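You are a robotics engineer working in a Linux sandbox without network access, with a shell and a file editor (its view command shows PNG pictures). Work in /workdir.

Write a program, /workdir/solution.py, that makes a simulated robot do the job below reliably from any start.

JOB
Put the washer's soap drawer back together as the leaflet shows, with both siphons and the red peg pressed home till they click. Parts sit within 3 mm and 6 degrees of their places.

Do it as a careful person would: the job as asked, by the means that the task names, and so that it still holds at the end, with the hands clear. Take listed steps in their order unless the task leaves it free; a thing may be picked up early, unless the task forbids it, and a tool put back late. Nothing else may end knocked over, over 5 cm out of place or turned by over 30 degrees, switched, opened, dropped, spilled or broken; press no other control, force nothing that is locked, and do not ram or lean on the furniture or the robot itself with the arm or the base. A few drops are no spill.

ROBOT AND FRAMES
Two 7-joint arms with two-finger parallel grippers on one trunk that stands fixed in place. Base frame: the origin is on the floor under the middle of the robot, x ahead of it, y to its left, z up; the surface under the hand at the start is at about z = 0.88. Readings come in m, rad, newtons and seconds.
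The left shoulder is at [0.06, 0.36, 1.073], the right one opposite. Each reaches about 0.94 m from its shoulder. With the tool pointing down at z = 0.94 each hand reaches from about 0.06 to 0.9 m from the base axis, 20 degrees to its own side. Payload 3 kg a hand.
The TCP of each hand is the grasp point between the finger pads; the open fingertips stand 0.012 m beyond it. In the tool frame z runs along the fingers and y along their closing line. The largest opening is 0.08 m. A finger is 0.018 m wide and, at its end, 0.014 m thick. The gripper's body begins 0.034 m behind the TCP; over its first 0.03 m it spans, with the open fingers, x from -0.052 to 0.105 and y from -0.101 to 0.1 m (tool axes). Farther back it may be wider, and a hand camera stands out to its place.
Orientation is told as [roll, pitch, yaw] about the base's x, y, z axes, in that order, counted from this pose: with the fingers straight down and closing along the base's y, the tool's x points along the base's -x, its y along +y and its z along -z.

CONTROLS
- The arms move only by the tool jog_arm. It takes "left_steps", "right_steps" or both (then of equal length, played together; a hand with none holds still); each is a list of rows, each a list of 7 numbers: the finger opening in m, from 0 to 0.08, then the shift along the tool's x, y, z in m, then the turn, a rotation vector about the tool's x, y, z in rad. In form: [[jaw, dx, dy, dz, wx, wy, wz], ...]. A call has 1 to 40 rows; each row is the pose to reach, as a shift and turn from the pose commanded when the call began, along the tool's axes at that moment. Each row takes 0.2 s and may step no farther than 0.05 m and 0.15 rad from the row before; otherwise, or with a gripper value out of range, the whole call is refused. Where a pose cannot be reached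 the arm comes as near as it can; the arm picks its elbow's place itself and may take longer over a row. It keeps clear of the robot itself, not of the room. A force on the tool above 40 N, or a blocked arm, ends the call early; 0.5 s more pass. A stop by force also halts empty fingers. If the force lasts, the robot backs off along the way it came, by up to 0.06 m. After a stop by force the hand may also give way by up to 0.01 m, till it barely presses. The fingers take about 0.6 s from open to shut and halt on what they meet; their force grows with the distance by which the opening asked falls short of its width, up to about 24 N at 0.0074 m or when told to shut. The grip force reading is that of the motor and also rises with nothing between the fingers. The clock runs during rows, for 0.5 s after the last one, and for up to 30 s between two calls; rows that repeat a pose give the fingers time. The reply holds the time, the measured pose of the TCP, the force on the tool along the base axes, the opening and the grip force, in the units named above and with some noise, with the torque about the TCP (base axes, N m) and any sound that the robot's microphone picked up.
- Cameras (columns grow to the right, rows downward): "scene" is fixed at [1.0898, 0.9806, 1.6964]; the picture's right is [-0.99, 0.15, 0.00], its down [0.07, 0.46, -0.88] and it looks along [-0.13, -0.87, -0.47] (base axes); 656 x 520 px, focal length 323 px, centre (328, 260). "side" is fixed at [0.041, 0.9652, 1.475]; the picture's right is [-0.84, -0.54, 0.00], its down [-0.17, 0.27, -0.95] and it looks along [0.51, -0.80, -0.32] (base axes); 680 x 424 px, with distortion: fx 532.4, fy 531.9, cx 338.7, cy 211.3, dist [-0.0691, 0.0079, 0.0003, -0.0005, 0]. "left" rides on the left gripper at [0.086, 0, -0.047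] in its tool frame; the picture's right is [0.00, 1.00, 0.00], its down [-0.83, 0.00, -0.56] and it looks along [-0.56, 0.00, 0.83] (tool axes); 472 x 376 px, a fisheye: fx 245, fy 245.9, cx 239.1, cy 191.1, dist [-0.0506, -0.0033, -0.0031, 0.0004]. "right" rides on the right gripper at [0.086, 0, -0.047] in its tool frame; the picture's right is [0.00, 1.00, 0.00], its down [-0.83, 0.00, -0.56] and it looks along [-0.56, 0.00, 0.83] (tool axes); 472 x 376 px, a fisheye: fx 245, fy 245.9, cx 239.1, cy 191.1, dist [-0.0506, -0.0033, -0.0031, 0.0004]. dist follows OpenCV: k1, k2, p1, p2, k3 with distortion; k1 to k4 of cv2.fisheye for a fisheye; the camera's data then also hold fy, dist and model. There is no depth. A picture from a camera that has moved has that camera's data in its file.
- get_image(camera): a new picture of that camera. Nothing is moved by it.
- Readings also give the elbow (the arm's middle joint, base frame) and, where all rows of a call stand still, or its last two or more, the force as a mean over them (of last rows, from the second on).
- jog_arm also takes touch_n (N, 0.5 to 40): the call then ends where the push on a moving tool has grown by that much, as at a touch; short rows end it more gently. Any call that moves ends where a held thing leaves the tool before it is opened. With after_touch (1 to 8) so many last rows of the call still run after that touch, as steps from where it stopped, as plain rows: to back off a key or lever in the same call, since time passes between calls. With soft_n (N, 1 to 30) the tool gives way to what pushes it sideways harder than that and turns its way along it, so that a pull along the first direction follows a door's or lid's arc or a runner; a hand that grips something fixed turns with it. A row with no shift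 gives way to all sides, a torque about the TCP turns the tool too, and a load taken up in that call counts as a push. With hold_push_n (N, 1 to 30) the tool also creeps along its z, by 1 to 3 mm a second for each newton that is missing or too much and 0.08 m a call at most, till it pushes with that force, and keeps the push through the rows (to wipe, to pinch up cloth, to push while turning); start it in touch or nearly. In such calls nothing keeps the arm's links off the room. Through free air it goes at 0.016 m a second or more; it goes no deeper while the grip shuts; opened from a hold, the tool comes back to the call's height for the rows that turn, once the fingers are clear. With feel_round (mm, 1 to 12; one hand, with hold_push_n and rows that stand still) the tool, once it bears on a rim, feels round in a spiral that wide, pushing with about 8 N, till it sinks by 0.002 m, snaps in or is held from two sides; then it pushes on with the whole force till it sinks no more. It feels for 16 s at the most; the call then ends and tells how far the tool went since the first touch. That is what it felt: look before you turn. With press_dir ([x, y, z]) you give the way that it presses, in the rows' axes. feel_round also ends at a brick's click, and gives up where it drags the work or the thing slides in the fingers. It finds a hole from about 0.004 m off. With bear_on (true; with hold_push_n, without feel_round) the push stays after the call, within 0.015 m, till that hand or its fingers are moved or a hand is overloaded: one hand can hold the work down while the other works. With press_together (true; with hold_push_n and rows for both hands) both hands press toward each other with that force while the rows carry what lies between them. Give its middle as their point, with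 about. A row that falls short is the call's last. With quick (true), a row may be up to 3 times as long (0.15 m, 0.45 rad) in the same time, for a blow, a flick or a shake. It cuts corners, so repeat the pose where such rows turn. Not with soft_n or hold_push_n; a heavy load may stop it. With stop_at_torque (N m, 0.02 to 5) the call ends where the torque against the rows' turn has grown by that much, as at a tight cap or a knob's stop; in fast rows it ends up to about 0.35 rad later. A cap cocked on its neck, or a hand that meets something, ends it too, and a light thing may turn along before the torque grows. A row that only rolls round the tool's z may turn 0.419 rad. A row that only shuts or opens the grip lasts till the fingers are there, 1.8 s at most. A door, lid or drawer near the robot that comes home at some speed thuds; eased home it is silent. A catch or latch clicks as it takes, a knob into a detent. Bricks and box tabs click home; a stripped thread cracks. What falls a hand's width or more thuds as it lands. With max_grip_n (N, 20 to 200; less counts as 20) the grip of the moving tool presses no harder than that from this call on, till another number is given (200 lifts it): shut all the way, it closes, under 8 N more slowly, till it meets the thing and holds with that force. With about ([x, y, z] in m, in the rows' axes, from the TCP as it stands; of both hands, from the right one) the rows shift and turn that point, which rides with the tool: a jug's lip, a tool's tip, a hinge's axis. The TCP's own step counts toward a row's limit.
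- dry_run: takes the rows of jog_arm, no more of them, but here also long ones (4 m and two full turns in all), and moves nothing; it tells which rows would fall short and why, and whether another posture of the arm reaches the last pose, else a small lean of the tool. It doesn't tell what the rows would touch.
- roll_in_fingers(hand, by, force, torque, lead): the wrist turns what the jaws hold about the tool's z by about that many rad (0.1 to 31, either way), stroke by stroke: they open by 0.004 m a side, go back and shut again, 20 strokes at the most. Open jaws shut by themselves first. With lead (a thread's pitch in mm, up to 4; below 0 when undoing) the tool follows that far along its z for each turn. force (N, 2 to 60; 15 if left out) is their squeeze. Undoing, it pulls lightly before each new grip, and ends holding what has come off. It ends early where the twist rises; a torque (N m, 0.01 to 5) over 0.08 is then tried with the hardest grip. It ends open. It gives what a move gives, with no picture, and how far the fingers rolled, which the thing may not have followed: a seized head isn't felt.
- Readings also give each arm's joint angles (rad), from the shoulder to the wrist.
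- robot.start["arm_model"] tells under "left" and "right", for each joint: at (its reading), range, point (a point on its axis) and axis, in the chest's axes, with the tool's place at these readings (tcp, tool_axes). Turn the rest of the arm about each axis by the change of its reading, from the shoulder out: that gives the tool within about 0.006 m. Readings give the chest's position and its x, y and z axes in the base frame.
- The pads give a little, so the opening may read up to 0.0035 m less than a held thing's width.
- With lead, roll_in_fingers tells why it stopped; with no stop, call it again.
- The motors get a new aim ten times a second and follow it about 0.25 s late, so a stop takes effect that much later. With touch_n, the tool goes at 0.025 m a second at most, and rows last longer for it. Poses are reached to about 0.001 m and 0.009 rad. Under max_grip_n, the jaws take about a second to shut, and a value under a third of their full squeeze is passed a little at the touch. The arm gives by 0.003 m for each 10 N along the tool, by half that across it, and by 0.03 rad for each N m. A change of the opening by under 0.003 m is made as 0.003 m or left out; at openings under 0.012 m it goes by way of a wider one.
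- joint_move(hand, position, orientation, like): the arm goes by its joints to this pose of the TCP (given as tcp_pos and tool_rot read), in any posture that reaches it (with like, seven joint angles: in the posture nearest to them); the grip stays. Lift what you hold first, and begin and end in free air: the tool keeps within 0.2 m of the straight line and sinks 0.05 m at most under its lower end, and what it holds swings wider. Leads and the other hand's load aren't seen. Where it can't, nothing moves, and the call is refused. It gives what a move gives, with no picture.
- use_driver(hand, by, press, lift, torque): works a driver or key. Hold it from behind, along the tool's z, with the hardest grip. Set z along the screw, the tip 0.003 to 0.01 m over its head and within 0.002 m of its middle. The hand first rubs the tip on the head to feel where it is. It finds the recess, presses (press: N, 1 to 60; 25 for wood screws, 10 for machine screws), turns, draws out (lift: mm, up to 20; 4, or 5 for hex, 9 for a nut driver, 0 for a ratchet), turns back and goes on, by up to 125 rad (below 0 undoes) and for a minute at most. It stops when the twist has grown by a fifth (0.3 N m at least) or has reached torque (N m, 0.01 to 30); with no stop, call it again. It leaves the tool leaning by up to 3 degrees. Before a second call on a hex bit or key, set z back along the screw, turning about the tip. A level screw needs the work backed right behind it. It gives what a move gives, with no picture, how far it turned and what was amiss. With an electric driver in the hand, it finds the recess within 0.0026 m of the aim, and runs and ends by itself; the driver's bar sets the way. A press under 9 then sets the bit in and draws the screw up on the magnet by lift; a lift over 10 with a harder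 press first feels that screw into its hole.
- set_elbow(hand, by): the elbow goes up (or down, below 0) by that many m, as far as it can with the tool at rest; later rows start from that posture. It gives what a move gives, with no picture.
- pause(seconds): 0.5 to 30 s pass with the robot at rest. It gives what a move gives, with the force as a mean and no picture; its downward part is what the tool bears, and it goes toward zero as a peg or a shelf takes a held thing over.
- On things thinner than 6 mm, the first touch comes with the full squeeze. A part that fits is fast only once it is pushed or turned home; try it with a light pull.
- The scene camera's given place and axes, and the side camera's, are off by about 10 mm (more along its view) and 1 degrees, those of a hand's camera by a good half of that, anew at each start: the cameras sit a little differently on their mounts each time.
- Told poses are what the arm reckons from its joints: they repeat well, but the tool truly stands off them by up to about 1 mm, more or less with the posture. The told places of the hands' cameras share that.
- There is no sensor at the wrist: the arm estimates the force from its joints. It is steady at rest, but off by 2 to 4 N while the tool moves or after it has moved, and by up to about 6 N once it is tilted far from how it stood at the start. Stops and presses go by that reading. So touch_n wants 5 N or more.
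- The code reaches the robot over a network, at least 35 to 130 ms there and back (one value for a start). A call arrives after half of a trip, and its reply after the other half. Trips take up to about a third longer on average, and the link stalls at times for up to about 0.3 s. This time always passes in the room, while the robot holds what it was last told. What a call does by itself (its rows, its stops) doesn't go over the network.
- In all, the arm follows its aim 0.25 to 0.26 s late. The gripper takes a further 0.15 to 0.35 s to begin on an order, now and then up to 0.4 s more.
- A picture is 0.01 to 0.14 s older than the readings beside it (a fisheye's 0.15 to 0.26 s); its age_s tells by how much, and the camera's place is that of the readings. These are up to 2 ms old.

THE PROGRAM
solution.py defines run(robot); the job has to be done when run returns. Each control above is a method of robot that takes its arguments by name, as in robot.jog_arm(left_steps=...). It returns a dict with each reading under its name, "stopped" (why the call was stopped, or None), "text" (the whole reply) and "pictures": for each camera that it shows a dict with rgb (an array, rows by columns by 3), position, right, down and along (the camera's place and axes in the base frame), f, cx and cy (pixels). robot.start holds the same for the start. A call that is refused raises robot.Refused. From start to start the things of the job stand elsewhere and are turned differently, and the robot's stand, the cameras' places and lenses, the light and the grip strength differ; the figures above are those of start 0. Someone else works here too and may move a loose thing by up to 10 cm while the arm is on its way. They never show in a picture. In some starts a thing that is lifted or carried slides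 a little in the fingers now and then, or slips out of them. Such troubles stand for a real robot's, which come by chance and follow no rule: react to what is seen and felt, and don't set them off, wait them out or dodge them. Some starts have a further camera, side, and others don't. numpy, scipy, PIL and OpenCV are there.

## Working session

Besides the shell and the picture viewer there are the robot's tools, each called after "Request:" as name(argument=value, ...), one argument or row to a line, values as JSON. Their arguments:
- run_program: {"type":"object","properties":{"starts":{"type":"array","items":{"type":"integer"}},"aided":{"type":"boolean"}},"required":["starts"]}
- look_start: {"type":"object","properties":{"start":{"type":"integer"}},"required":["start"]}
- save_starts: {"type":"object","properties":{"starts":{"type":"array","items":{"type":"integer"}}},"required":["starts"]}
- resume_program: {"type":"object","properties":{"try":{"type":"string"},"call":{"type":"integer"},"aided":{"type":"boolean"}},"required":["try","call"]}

Start 0 reads:
clock: 0.0
left_tcp_pos: [0.5727, 0.2446, 1.168]
left_tool_rot: [0.0, 0.0, 0.0]
left_contact_force: [0.0, 0.0, 0.0]
left_ft_torque: [0.0, 0.0, 0.0]
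left_gripper_width: 0.0799
left_finger_force: 0.0
left_joint angles: [0.106, -0.117, 0.108, 1.953, 0.012, 1.306, 0.211]
left_elbow: [0.1039, 0.346, 1.3959]
right_tcp_pos: [0.591, -0.2284, 1.1725]
right_tool_rot: [0.0, 0.0, 0.0]
right_contact_force: [0.0, 0.0, 0.0]
right_ft_torque: [0.0, 0.0, 0.0]
right_gripper_width: 0.0799
right_finger_force: 0.2
right_joint angles: [0.154, -0.051, 0.087, 1.866, 0.005, 1.326, 0.239]
right_elbow: [0.1241, -0.343, 1.3929]
chest position: [-0.0001, 0.0, 1.0729]
chest axes: [[1.0, 0.0, 0.0], [0.0, 1.0, 0.0], [0.0, 0.0, 1.0]]
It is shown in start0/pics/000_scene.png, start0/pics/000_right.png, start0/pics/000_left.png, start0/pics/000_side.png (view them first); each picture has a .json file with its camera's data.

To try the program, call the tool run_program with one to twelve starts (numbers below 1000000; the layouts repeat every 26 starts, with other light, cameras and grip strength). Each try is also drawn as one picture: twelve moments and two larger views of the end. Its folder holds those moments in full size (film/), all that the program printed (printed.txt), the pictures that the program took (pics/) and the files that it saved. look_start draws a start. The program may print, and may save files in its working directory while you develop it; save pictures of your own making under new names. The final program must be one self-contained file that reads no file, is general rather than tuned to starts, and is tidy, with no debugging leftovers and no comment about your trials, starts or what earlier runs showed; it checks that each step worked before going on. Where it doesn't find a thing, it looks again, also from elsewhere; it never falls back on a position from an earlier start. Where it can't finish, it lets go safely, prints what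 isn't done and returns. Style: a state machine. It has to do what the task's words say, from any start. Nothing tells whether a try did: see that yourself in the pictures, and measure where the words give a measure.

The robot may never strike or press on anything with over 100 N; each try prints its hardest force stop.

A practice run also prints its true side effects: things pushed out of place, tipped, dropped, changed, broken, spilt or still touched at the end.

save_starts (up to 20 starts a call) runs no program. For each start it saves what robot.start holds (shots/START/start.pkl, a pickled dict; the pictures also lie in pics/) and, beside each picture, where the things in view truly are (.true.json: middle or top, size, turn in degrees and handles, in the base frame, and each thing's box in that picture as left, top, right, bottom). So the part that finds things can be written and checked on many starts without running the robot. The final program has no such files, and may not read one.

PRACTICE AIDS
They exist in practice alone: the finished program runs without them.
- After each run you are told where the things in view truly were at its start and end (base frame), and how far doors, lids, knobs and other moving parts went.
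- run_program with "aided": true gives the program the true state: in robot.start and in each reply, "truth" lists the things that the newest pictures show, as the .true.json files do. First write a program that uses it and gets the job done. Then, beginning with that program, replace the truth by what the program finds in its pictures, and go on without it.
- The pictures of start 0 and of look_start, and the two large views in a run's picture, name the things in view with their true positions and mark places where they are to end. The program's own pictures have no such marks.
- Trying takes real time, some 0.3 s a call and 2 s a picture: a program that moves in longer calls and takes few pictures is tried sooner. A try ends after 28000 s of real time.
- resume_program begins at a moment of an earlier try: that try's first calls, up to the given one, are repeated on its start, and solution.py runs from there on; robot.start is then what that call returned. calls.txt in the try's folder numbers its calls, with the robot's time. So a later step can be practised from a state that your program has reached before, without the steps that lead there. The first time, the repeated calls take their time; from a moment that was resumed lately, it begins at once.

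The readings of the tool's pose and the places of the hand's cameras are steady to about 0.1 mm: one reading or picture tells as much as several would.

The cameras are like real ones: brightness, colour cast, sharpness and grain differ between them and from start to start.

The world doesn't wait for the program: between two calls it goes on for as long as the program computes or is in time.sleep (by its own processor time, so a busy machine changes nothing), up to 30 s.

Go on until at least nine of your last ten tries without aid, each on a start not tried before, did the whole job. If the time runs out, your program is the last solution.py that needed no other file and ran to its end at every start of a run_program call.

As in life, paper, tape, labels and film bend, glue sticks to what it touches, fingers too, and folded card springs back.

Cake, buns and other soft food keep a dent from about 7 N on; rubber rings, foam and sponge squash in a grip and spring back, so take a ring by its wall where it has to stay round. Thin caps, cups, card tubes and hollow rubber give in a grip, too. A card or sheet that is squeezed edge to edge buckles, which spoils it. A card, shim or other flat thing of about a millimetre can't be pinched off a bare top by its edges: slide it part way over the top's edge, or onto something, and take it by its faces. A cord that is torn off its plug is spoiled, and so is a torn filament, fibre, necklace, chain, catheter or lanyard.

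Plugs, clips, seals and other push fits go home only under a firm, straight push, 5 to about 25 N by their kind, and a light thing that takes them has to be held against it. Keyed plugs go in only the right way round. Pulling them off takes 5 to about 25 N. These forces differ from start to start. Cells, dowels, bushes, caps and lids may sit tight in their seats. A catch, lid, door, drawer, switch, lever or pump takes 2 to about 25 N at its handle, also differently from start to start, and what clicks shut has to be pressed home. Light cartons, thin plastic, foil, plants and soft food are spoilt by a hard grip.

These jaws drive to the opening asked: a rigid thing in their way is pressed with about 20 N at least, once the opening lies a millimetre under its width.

```bash
cd /workdir; ls -laR . | head -50; cat start0/pics/*.json; nproc; python3 --version; python3 -c "import cv2, numpy, scipy; print(cv2.__version__, numpy.__version__, scipy.__version__)"
```

```text
.:
total 16
drwxr-xr-x  4 agent agent 4096 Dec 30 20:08 .
drwxr-xr-x 22 root  root  4096 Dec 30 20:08 ..
drwxr-xr-x  2 agent agent 4096 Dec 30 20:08 pics
drwxr-xr-x  3 agent agent 4096 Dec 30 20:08 start0

./pics:
total 8
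drwxr-xr-x 2 agent agent 4096 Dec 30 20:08 .
drwxr-xr-x 4 agent agent 4096 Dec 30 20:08 ..

./start0:
total 12
drwxr-xr-x 3 agent agent 4096 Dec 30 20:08 .
drwxr-xr-x 4 agent agent 4096 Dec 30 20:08 ..
drwxr-xr-x 2 agent agent 4096 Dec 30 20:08 pics

./start0/pics:
total 1584
drwxr-xr-x 2 agent agent   4096 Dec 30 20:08 .
drwxr-xr-x 3 agent agent   4096 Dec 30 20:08 ..
-rw-r--r-- 1 agent agent    272 Jan  1  1970 000_left.json
-rw-r--r-- 1 agent agent 265408 Jan  1  1970 000_left.png
-rw-r--r-- 1 agent agent    273 Jan  1  1970 000_right.json
-rw-r--r-- 1 agent agent 285786 Jan  1  1970 000_right.png
-rw-r--r-- 1 agent agent    198 Jan  1  1970 000_scene.json
-rw-r--r-- 1 agent agent 599952 Jan  1  1970 000_scene.png
-rw-r--r-- 1 agent agent    274 Jan  1  1970 000_side.json
-rw-r--r-- 1 agent agent 440203 Jan  1  1970 000_side.png
{"position": [0.4868, 0.2441, 1.2142], "right": [0.0012, 1.0, 0.0005], "down": [0.8271, -0.0013, 0.562], "along": [0.562, -0.0004, -0.8271], "f": 245.0, "cx": 239.1, "cy": 191.1, "fy": 245.9, "dist": [-0.0506, -0.0033, -0.0031, 0.0004], "model": "fisheye", "age_s": 0.214}{"position": [0.5063, -0.2288, 1.2196], "right": [0.001, 1.0, 0.0004], "down": [0.8271, -0.001, 0.5621], "along": [0.5621, -0.0003, -0.8271], "f": 245.0, "cx": 239.1, "cy": 191.1, "fy": 245.9, "dist": [-0.0506, -0.0033, -0.0031, 0.0004], "model": "fisheye", "age_s": 0.181}{"position": [1.0898, 0.9806, 1.6964], "right": [-0.9886, 0.1508, 0.0], "down": [0.0709, 0.4644, -0.8828], "along": [-0.1331, -0.8727, -0.4698], "f": 323.0, "cx": 328.0, "cy": 260.0, "age_s": 0.056}{"position": [0.041, 0.9652, 1.475], "right": [-0.844, -0.5363, 0.0], "down": [-0.1702, 0.2678, -0.9483], "along": [0.5086, -0.8004, -0.3173], "f": 532.4, "cx": 338.7, "cy": 211.3, "fy": 531.9, "dist": [-0.0691, 0.0079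, 0.0003, -0.0005, 0], "model": "radial", "age_s": 0.04}2
Python 3.13.15
4.12.0 2.3.5 1.16.1
```

View /workdir/start0/pics/000_scene.png

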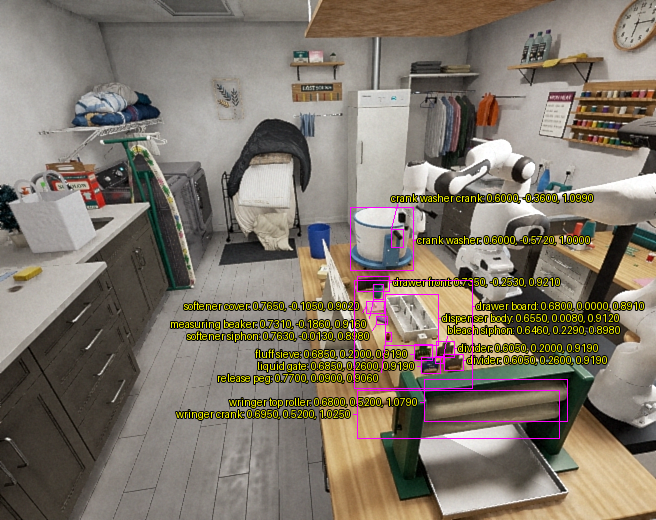

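View /workdir/start0/pics/000_right.png

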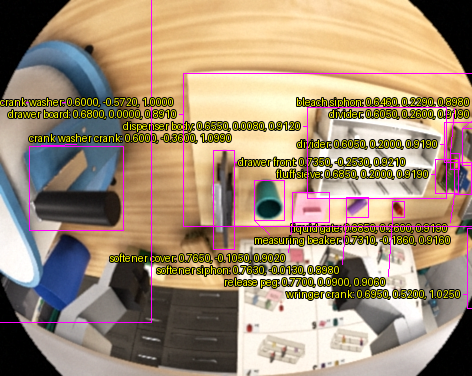

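View /workdir/start0/pics/000_left.png

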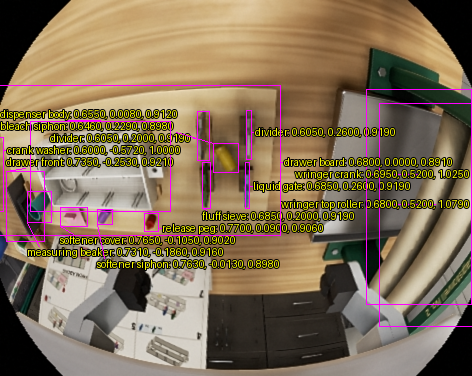

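View /workdir/start0/pics/000_side.png

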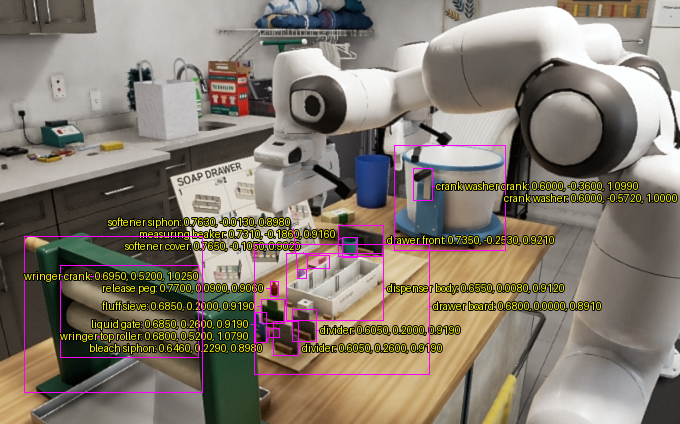

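Request:
save_starts(
  starts=[0,1,2,3,4,5,6,7,8,9,10,11,12],
)

```text
shots/0: start.pkl, pics/000_scene.true.json, pics/000_right.true.json, pics/000_left.true.json, pics/000_side.true.json
shots/1: start.pkl, pics/000_scene.true.json, pics/000_right.true.json, pics/000_left.true.json, pics/000_side.true.json
shots/2: start.pkl, pics/000_scene.true.json, pics/000_right.true.json, pics/000_left.true.json, pics/000_side.true.json
shots/3: start.pkl, pics/000_scene.true.json, pics/000_right.true.json, pics/000_left.true.json, pics/000_side.true.json
shots/4: start.pkl, pics/000_scene.true.json, pics/000_right.true.json, pics/000_left.true.json, pics/000_side.true.json
shots/5: start.pkl, pics/000_scene.true.json, pics/000_right.true.json, pics/000_left.true.json
shots/6: start.pkl, pics/000_scene.true.json, pics/000_right.true.json, pics/000_left.true.json, pics/000_side.true.json
shots/7: start.pkl, pics/000_scene.true.json, pics/000_right.true.json, pics/000_left.true.json, pics/000_side.true.json
shots/8: start.pkl, pics/000_scene.true.json, pics/000_right.true.json, pics/000_left.true.json, pics/000_side.true.json
shots/9: start.pkl, pics/000_scene.true.json, pics/000_right.true.json, pics/000_left.true.json, pics/000_side.true.json
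shots/10: start.pkl, pics/000_scene.true.json, pics/000_right.true.json, pics/000_left.true.json, pics/000_side.true.json
shots/11: start.pkl, pics/000_scene.true.json, pics/000_right.true.json, pics/000_left.true.json, pics/000_side.true.json
shots/12: start.pkl, pics/000_scene.true.json, pics/000_right.true.json, pics/000_left.true.json, pics/000_side.true.json
```

Request:
look_start(
  start=1,
)

```text
clock: 0.0
left_tcp_pos: [0.6118, 0.2987, 1.1364]
left_tool_rot: [0.0, -0.002, -0.002]
left_contact_force: [0.0, 0.0, 0.0]
left_ft_torque: [0.0, 0.0, 0.0]
left_gripper_width: 0.0801
left_finger_force: 0.1
left_joint angles: [0.028, -0.019, 0.082, 1.922, 0.0, 1.237, 0.108]
left_elbow: [0.1359, 0.3511, 1.3899]
right_tcp_pos: [0.5315, -0.1579, 1.2415]
right_tool_rot: [0.0, 0.0, 0.0]
right_contact_force: [0.0, 0.0, 0.0]
right_ft_torque: [0.0, 0.0, 0.0]
right_gripper_width: 0.0801
right_finger_force: 0.2
right_joint angles: [0.302, -0.147, 0.094, 1.799, 0.014, 1.489, 0.394]
right_elbow: [0.0911, -0.3421, 1.398]
chest position: [-0.0, 0.0001, 1.0731]
chest axes: [[1.0, -0.0004, 0.0], [0.0004, 1.0, 0.0], [0.0, 0.0, 1.0]]
head pan, tilt: [-0.007, 0.684]
pictures: runs/002_start1/pics/000_scene.png, runs/002_start1/pics/000_right.png, runs/002_start1/pics/000_left.png, runs/002_start1/pics/000_side.png
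```

```bash
cd /workdir; ls -R shots/0 runs; cat shots/0/pics/000_scene.true.json; echo; python3 -c "
import pickle
d=pickle.load(open('shots/0/start.pkl','rb'))
for k,v in d.items():
    if k=='pictures':
        for c,p in v.items(): print(c,{a:(b if a!='rgb' else b.shape) for a,b in p.items()})
    else: print(k,repr(v))
"
```

```text
runs:
002_start1

runs/002_start1:
pics

runs/002_start1/pics:
000_left.json
000_left.png
000_right.json
000_right.png
000_scene.json
000_scene.png
000_side.json
000_side.png

shots/0:
pics
start.pkl

shots/0/pics:
000_left.json
000_left.png
000_left.true.json
000_right.json
000_right.png
000_right.true.json
000_scene.json
000_scene.png
000_scene.true.json
000_side.json
000_side.png
000_side.true.json
{"time_s": 0.0, "things": [{"name": "divider", "centre": [0.605, 0.26, 0.919], "size": [0.004, 0.057, 0.06], "yaw": -90.0, "tilt": 0, "foot_top_z": [0.889, 0.949], "box": [444, 354, 463, 370]}, {"name": "divider", "centre": [0.605, 0.2, 0.919], "size": [0.004, 0.057, 0.06], "yaw": -90.0, "tilt": 0, "foot_top_z": [0.889, 0.949], "box": [436, 341, 454, 357]}, {"name": "liquid gate", "centre": [0.685, 0.26, 0.919], "size": [0.004, 0.057, 0.06], "yaw": -90.0, "tilt": 0, "foot_top_z": [0.889, 0.949], "box": [421, 357, 440, 373]}, {"name": "fluff sieve", "centre": [0.685, 0.2, 0.919], "size": [0.004, 0.057, 0.06], "yaw": -90.0, "tilt": 0, "foot_top_z": [0.889, 0.949], "box": [414, 344, 432, 360]}, {"name": "softener cover", "centre": [0.765, -0.105, 0.902], "size": [0.06, 0.063, 0.027], "yaw": -90.0, "tilt": 0, "foot_top_z": [0.889, 0.916], "box": [366, 301, 384, 313]}, {"name": "measuring beaker", "centre": [0.731, -0.186, 0.916], "size": [0.042, 0.042, 0.055], "yaw": -109.0, "tilt": 0, "foot_top_z": [0.889, 0.944], "box": [373, 284, 383, 299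]}, {"name": "drawer front", "centre": [0.735, -0.253, 0.921], "size": [0.027, 0.144, 0.064], "yaw": -90.0, "tilt": 0, "foot_top_z": [0.889, 0.953], "box": [357, 276, 389, 291]}, {"name": "softener siphon", "centre": [0.763, -0.013, 0.898], "size": [0.019, 0.019, 0.039], "yaw": -47.0, "tilt": 90, "foot_top_z": [0.889, 0.908], "box": [376, 316, 387, 324]}, {"name": "bleach siphon", "centre": [0.646, 0.229, 0.898], "size": [0.019, 0.019, 0.039], "yaw": 25.0, "tilt": 90, "foot_top_z": [0.889, 0.908], "box": [435, 356, 443, 363]}, {"name": "release peg", "centre": [0.77, 0.09, 0.906], "size": [0.018, 0.018, 0.035], "yaw": -90.0, "tilt": 180, "foot_top_z": [0.889, 0.924], "box": [385, 332, 391, 341]}, {"name": "crank washer crank", "centre": [0.6, -0.36, 1.099], "handles": [[0.6, -0.345, 1.11]], "moves": "turns", "axis": [0.0, 1.0, 0.0], "pivot": [0.6, -0.39, 1.04], "now": -0.0, "shut_open": [0.0, 360.0], "box": [391, 229, 403, 247]}, {"name": "wringer top roller", "centre": [0.68, 0.52, 1.079], "moves": "turns", "axis": [1.0, 0.0, 0.0], "pivot": [0.68, 0.52, 1.079], "now": -0.0, "shut_open": [0.0, 360.0], "box": [424, 379, 567, 421]}, {"name": "wringer crank", "centre": [0.695, 0.52, 1.025], "handles": [[0.945, 0.52, 1.12]], "moves": "turns", "axis": [1.0, 0.0, 0.0], "pivot": [0.68, 0.52, 1.02], "now": 0.0, "shut_open": [0.0, 360.0], "box": [357, 390, 559, 438]}, {"name": "dispenser body", "centre": [0.655, 0.008, 0.912], "size": [0.258, 0.126, 0.046], "yaw": -90.0, "tilt": 0, "foot_top_z": [0.889, 0.935], "box": [385, 294, 438, 345]}, {"name": "drawer board", "centre": [0.68, 0.0, 0.891], "size": [0.6, 0.27, 0.023], "yaw": -90.0, "tilt": 0, "foot_top_z": [0.88, 0.903], "box": [354, 280, 472, 388]}, {"name": "crank washer", "centre": [0.6, -0.572, 1.0], "size": [0.355, 0.34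, 0.241], "yaw": 90.0, "tilt": 0, "foot_top_z": [0.88, 1.12], "box": [350, 207, 413, 270]}]}
stopped None
text 'clock: 0.0\nleft_tcp_pos: [0.5727, 0.2446, 1.168]\nleft_tool_rot: [0.0, 0.0, 0.0]\nleft_contact_force: [0.0, 0.0, 0.0]\nleft_ft_torque: [0.0, 0.0, 0.0]\nleft_gripper_width: 0.0799\nleft_finger_force: 0.0\nleft_joint angles: [0.106, -0.117, 0.108, 1.953, 0.012, 1.306, 0.211]\nleft_elbow: [0.1039, 0.346, 1.3959]\nright_tcp_pos: [0.591, -0.2284, 1.1725]\nright_tool_rot: [0.0, 0.0, 0.0]\nright_contact_force: [0.0, 0.0, 0.0]\nright_ft_torque: [0.0, 0.0, 0.0]\nright_gripper_width: 0.0799\nright_finger_force: 0.2\nright_joint angles: [0.154, -0.051, 0.087, 1.866, 0.005, 1.326, 0.239]\nright_elbow: [0.1241, -0.343, 1.3929]\nchest position: [-0.0001, 0.0, 1.0729]\nchest axes: [[1.0, 0.0, 0.0], [0.0, 1.0, 0.0], [0.0, 0.0, 1.0]]'
clock 0.0
left_tcp_pos [0.5727, 0.2446, 1.168]
left_tool_rot [0.0, 0.0, 0.0]
left_contact_force [0.0, 0.0, 0.0]
left_ft_torque [0.0, 0.0, 0.0]
left_gripper_width 0.0799
left_finger_force 0.0
left_joint angles [0.106, -0.117, 0.108, 1.953, 0.012, 1.306, 0.211]
left_elbow [0.1039, 0.346, 1.3959]
right_tcp_pos [0.591, -0.2284, 1.1725]
right_tool_rot [0.0, 0.0, 0.0]
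right_contact_force [0.0, 0.0, 0.0]
right_ft_torque [0.0, 0.0, 0.0]
right_gripper_width 0.0799
right_finger_force 0.2
right_joint angles [0.154, -0.051, 0.087, 1.866, 0.005, 1.326, 0.239]
right_elbow [0.1241, -0.343, 1.3929]
chest position [-0.0001, 0.0, 1.0729]
chest axes [[1.0, 0.0, 0.0], [0.0, 1.0, 0.0], [0.0, 0.0, 1.0]]
scene {'position': array([1.0898, 0.9806, 1.6964]), 'right': array([-0.9886,  0.1508,  0.    ]), 'down': array([ 0.0709,  0.4644, -0.8828]), 'along': array([-0.1331, -0.8727, -0.4698]), 'f': 323.0, 'cx': 328.0, 'cy': 260.0, 'age_s': 0.056, 'rgb': (520, 656, 3)}
right {'position': array([ 0.5063, -0.2288,  1.2196]), 'right': array([1.e-03, 1.e+00, 4.e-04]), 'down': array([ 0.8271, -0.001 ,  0.5621]), 'along': array([ 5.621e-01, -3.000e-04, -8.271e-01]), 'f': 245.0, 'cx': 239.1, 'cy': 191.1, 'fy': 245.9, 'dist': array([-0.0506, -0.0033, -0.0031,  0.0004]), 'model': 'fisheye', 'age_s': 0.181, 'rgb': (376, 472, 3)}
left {'position': array([0.4868, 0.2441, 1.2142]), 'right': array([1.2e-03, 1.0e+00, 5.0e-04]), 'down': array([ 0.8271, -0.0013,  0.562 ]), 'along': array([ 5.620e-01, -4.000e-04, -8.271e-01]), 'f': 245.0, 'cx': 239.1, 'cy': 191.1, 'fy': 245.9, 'dist': array([-0.0506, -0.0033, -0.0031,  0.0004]), 'model': 'fisheye', 'age_s': 0.214, 'rgb': (376, 472, 3)}
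side {'position': array([0.041 , 0.9652, 1.475 ]), 'right': array([-0.844 , -0.5363,  0.    ]), 'down': array([-0.1702,  0.2678, -0.9483]), 'along': array([ 0.5086, -0.8004, -0.3173]), 'f': 532.4, 'cx': 338.7, 'cy': 211.3, 'fy': 531.9, 'dist': array([-0.0691,  0.0079,  0.0003, -0.0005,  0.    ]), 'model': 'radial', 'age_s': 0.04, 'rgb': (424, 680, 3)}
arm_model {'left': {'at': [0.10699, -0.11641, 0.10856, 1.9525, 0.01292, 1.30498, 0.21136], 'range': [[-2.86234, 2.86234], [-1.72788, 1.72788], [-2.86234, 2.86234], [0.10472, 3.03687], [-2.86234, 2.86234], [-0.57596, 3.12414], [-3.64774, 2.07694]], 'point': [[0.06, 0.36, 0.0], [0.06, 0.36, 0.0], [0.0235, 0.3639, 0.3139], [0.1035, 0.3463, 0.3234], [0.4868, 0.263, 0.3021], [0.4868, 0.263, 0.3021], [0.5728, 0.2446, 0.195]], 'axis': [[0.0, 0.0, -1.0], [0.1067, 0.9943, 0.0], [0.1155, -0.0124, -0.9932], [0.2131, 0.977, 0.0126], [-0.9434, 0.2024, 0.2628], [0.2098, 0.9778, 0.0001], [0.0, -0.0002, 1.0]], 'slides': [False, False, False, False, False, False, False], 'tcp': [0.5728, 0.2446, 0.095], 'tool_axes': [[-1.0, 0.0, 0.0], [0.0, 1.0, 0.0002], [0.0, 0.0002, -1.0]]}, 'right': {'at': [0.15411, -0.05044, 0.08657, 1.86646, 0.00471, 1.32575, 0.23911], 'range': [[-2.86234, 2.86234], [-1.72788, 1.72788], [-2.86234, 2.86234], [0.10472, 3.03687], [-2.86234, 2.86234], [-0.57596, 3.12414], [-3.64774, 2.07694]], 'point': [[0.06, -0.36, 0.0], [0.06, -0.36, 0.0], [0.0442, -0.3624, 0.3156], [0.1243, -0.3428, 0.3197], [0.5055, -0.2493, 0.3065], [0.5055, -0.2493, 0.3065], [0.591, -0.2285, 0.1995]], 'axis': [[0.0, 0.0, 1.0], [-0.1535, 0.9882, 0.0], [-0.0499, -0.0077, 0.9987], [-0.2382, 0.9712, -0.0044], [0.9424, 0.2301, -0.2429], [-0.2371, 0.9715, 0.0001], [-0.0003, 0.0001, -1.0]], 'slides': [False, False, False, False, False, False, False], 'tcp':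 [0.5909, -0.2285, 0.0995], 'tool_axes': [[-1.0, -0.0003, 0.0003], [-0.0003, 1.0, 0.0001], [-0.0003, 0.0001, -1.0]]}}
```

View /workdir/runs/002_start1/pics/000_scene.png

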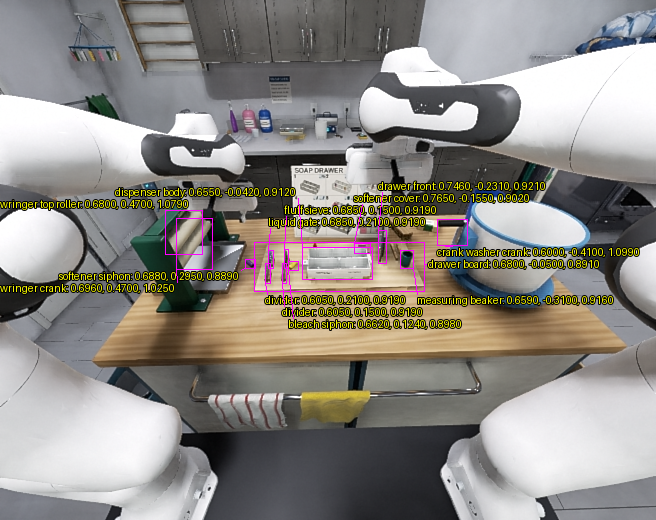

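View /workdir/runs/002_start1/pics/000_right.png

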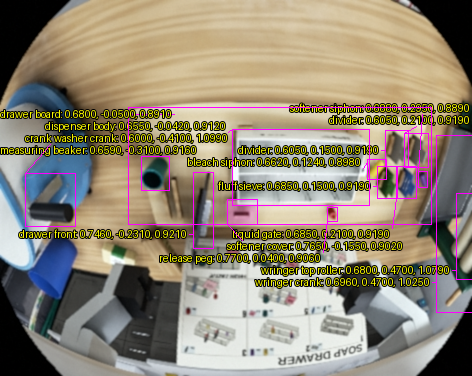

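Request:
save_starts(
  starts=[13,14,15,16,17,18,19,20,21,22,23,24,25,26,27,52],
)

```text
shots/13: start.pkl, pics/000_scene.true.json, pics/000_right.true.json, pics/000_left.true.json, pics/000_side.true.json
shots/14: start.pkl, pics/000_scene.true.json, pics/000_right.true.json, pics/000_left.true.json, pics/000_side.true.json
shots/15: start.pkl, pics/000_scene.true.json, pics/000_right.true.json, pics/000_left.true.json, pics/000_side.true.json
shots/16: start.pkl, pics/000_scene.true.json, pics/000_right.true.json, pics/000_left.true.json, pics/000_side.true.json
shots/17: start.pkl, pics/000_scene.true.json, pics/000_right.true.json, pics/000_left.true.json, pics/000_side.true.json
shots/18: start.pkl, pics/000_scene.true.json, pics/000_right.true.json, pics/000_left.true.json, pics/000_side.true.json
shots/19: start.pkl, pics/000_scene.true.json, pics/000_right.true.json, pics/000_left.true.json, pics/000_side.true.json
shots/20: start.pkl, pics/000_scene.true.json, pics/000_right.true.json, pics/000_left.true.json, pics/000_side.true.json
shots/21: start.pkl, pics/000_scene.true.json, pics/000_right.true.json, pics/000_left.true.json, pics/000_side.true.json
shots/22: start.pkl, pics/000_scene.true.json, pics/000_right.true.json, pics/000_left.true.json, pics/000_side.true.json
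shots/23: start.pkl, pics/000_scene.true.json, pics/000_right.true.json, pics/000_left.true.json, pics/000_side.true.json
shots/24: start.pkl, pics/000_scene.true.json, pics/000_right.true.json, pics/000_left.true.json, pics/000_side.true.json
shots/25: start.pkl, pics/000_scene.true.json, pics/000_right.true.json, pics/000_left.true.json, pics/000_side.true.json
shots/26: start.pkl, pics/000_scene.true.json, pics/000_right.true.json, pics/000_left.true.json
shots/27: start.pkl, pics/000_scene.true.json, pics/000_right.true.json, pics/000_left.true.json, pics/000_side.true.json
shots/52: start.pkl, pics/000_scene.true.json, pics/000_right.true.json, pics/000_left.true.json, pics/000_side.true.json
```

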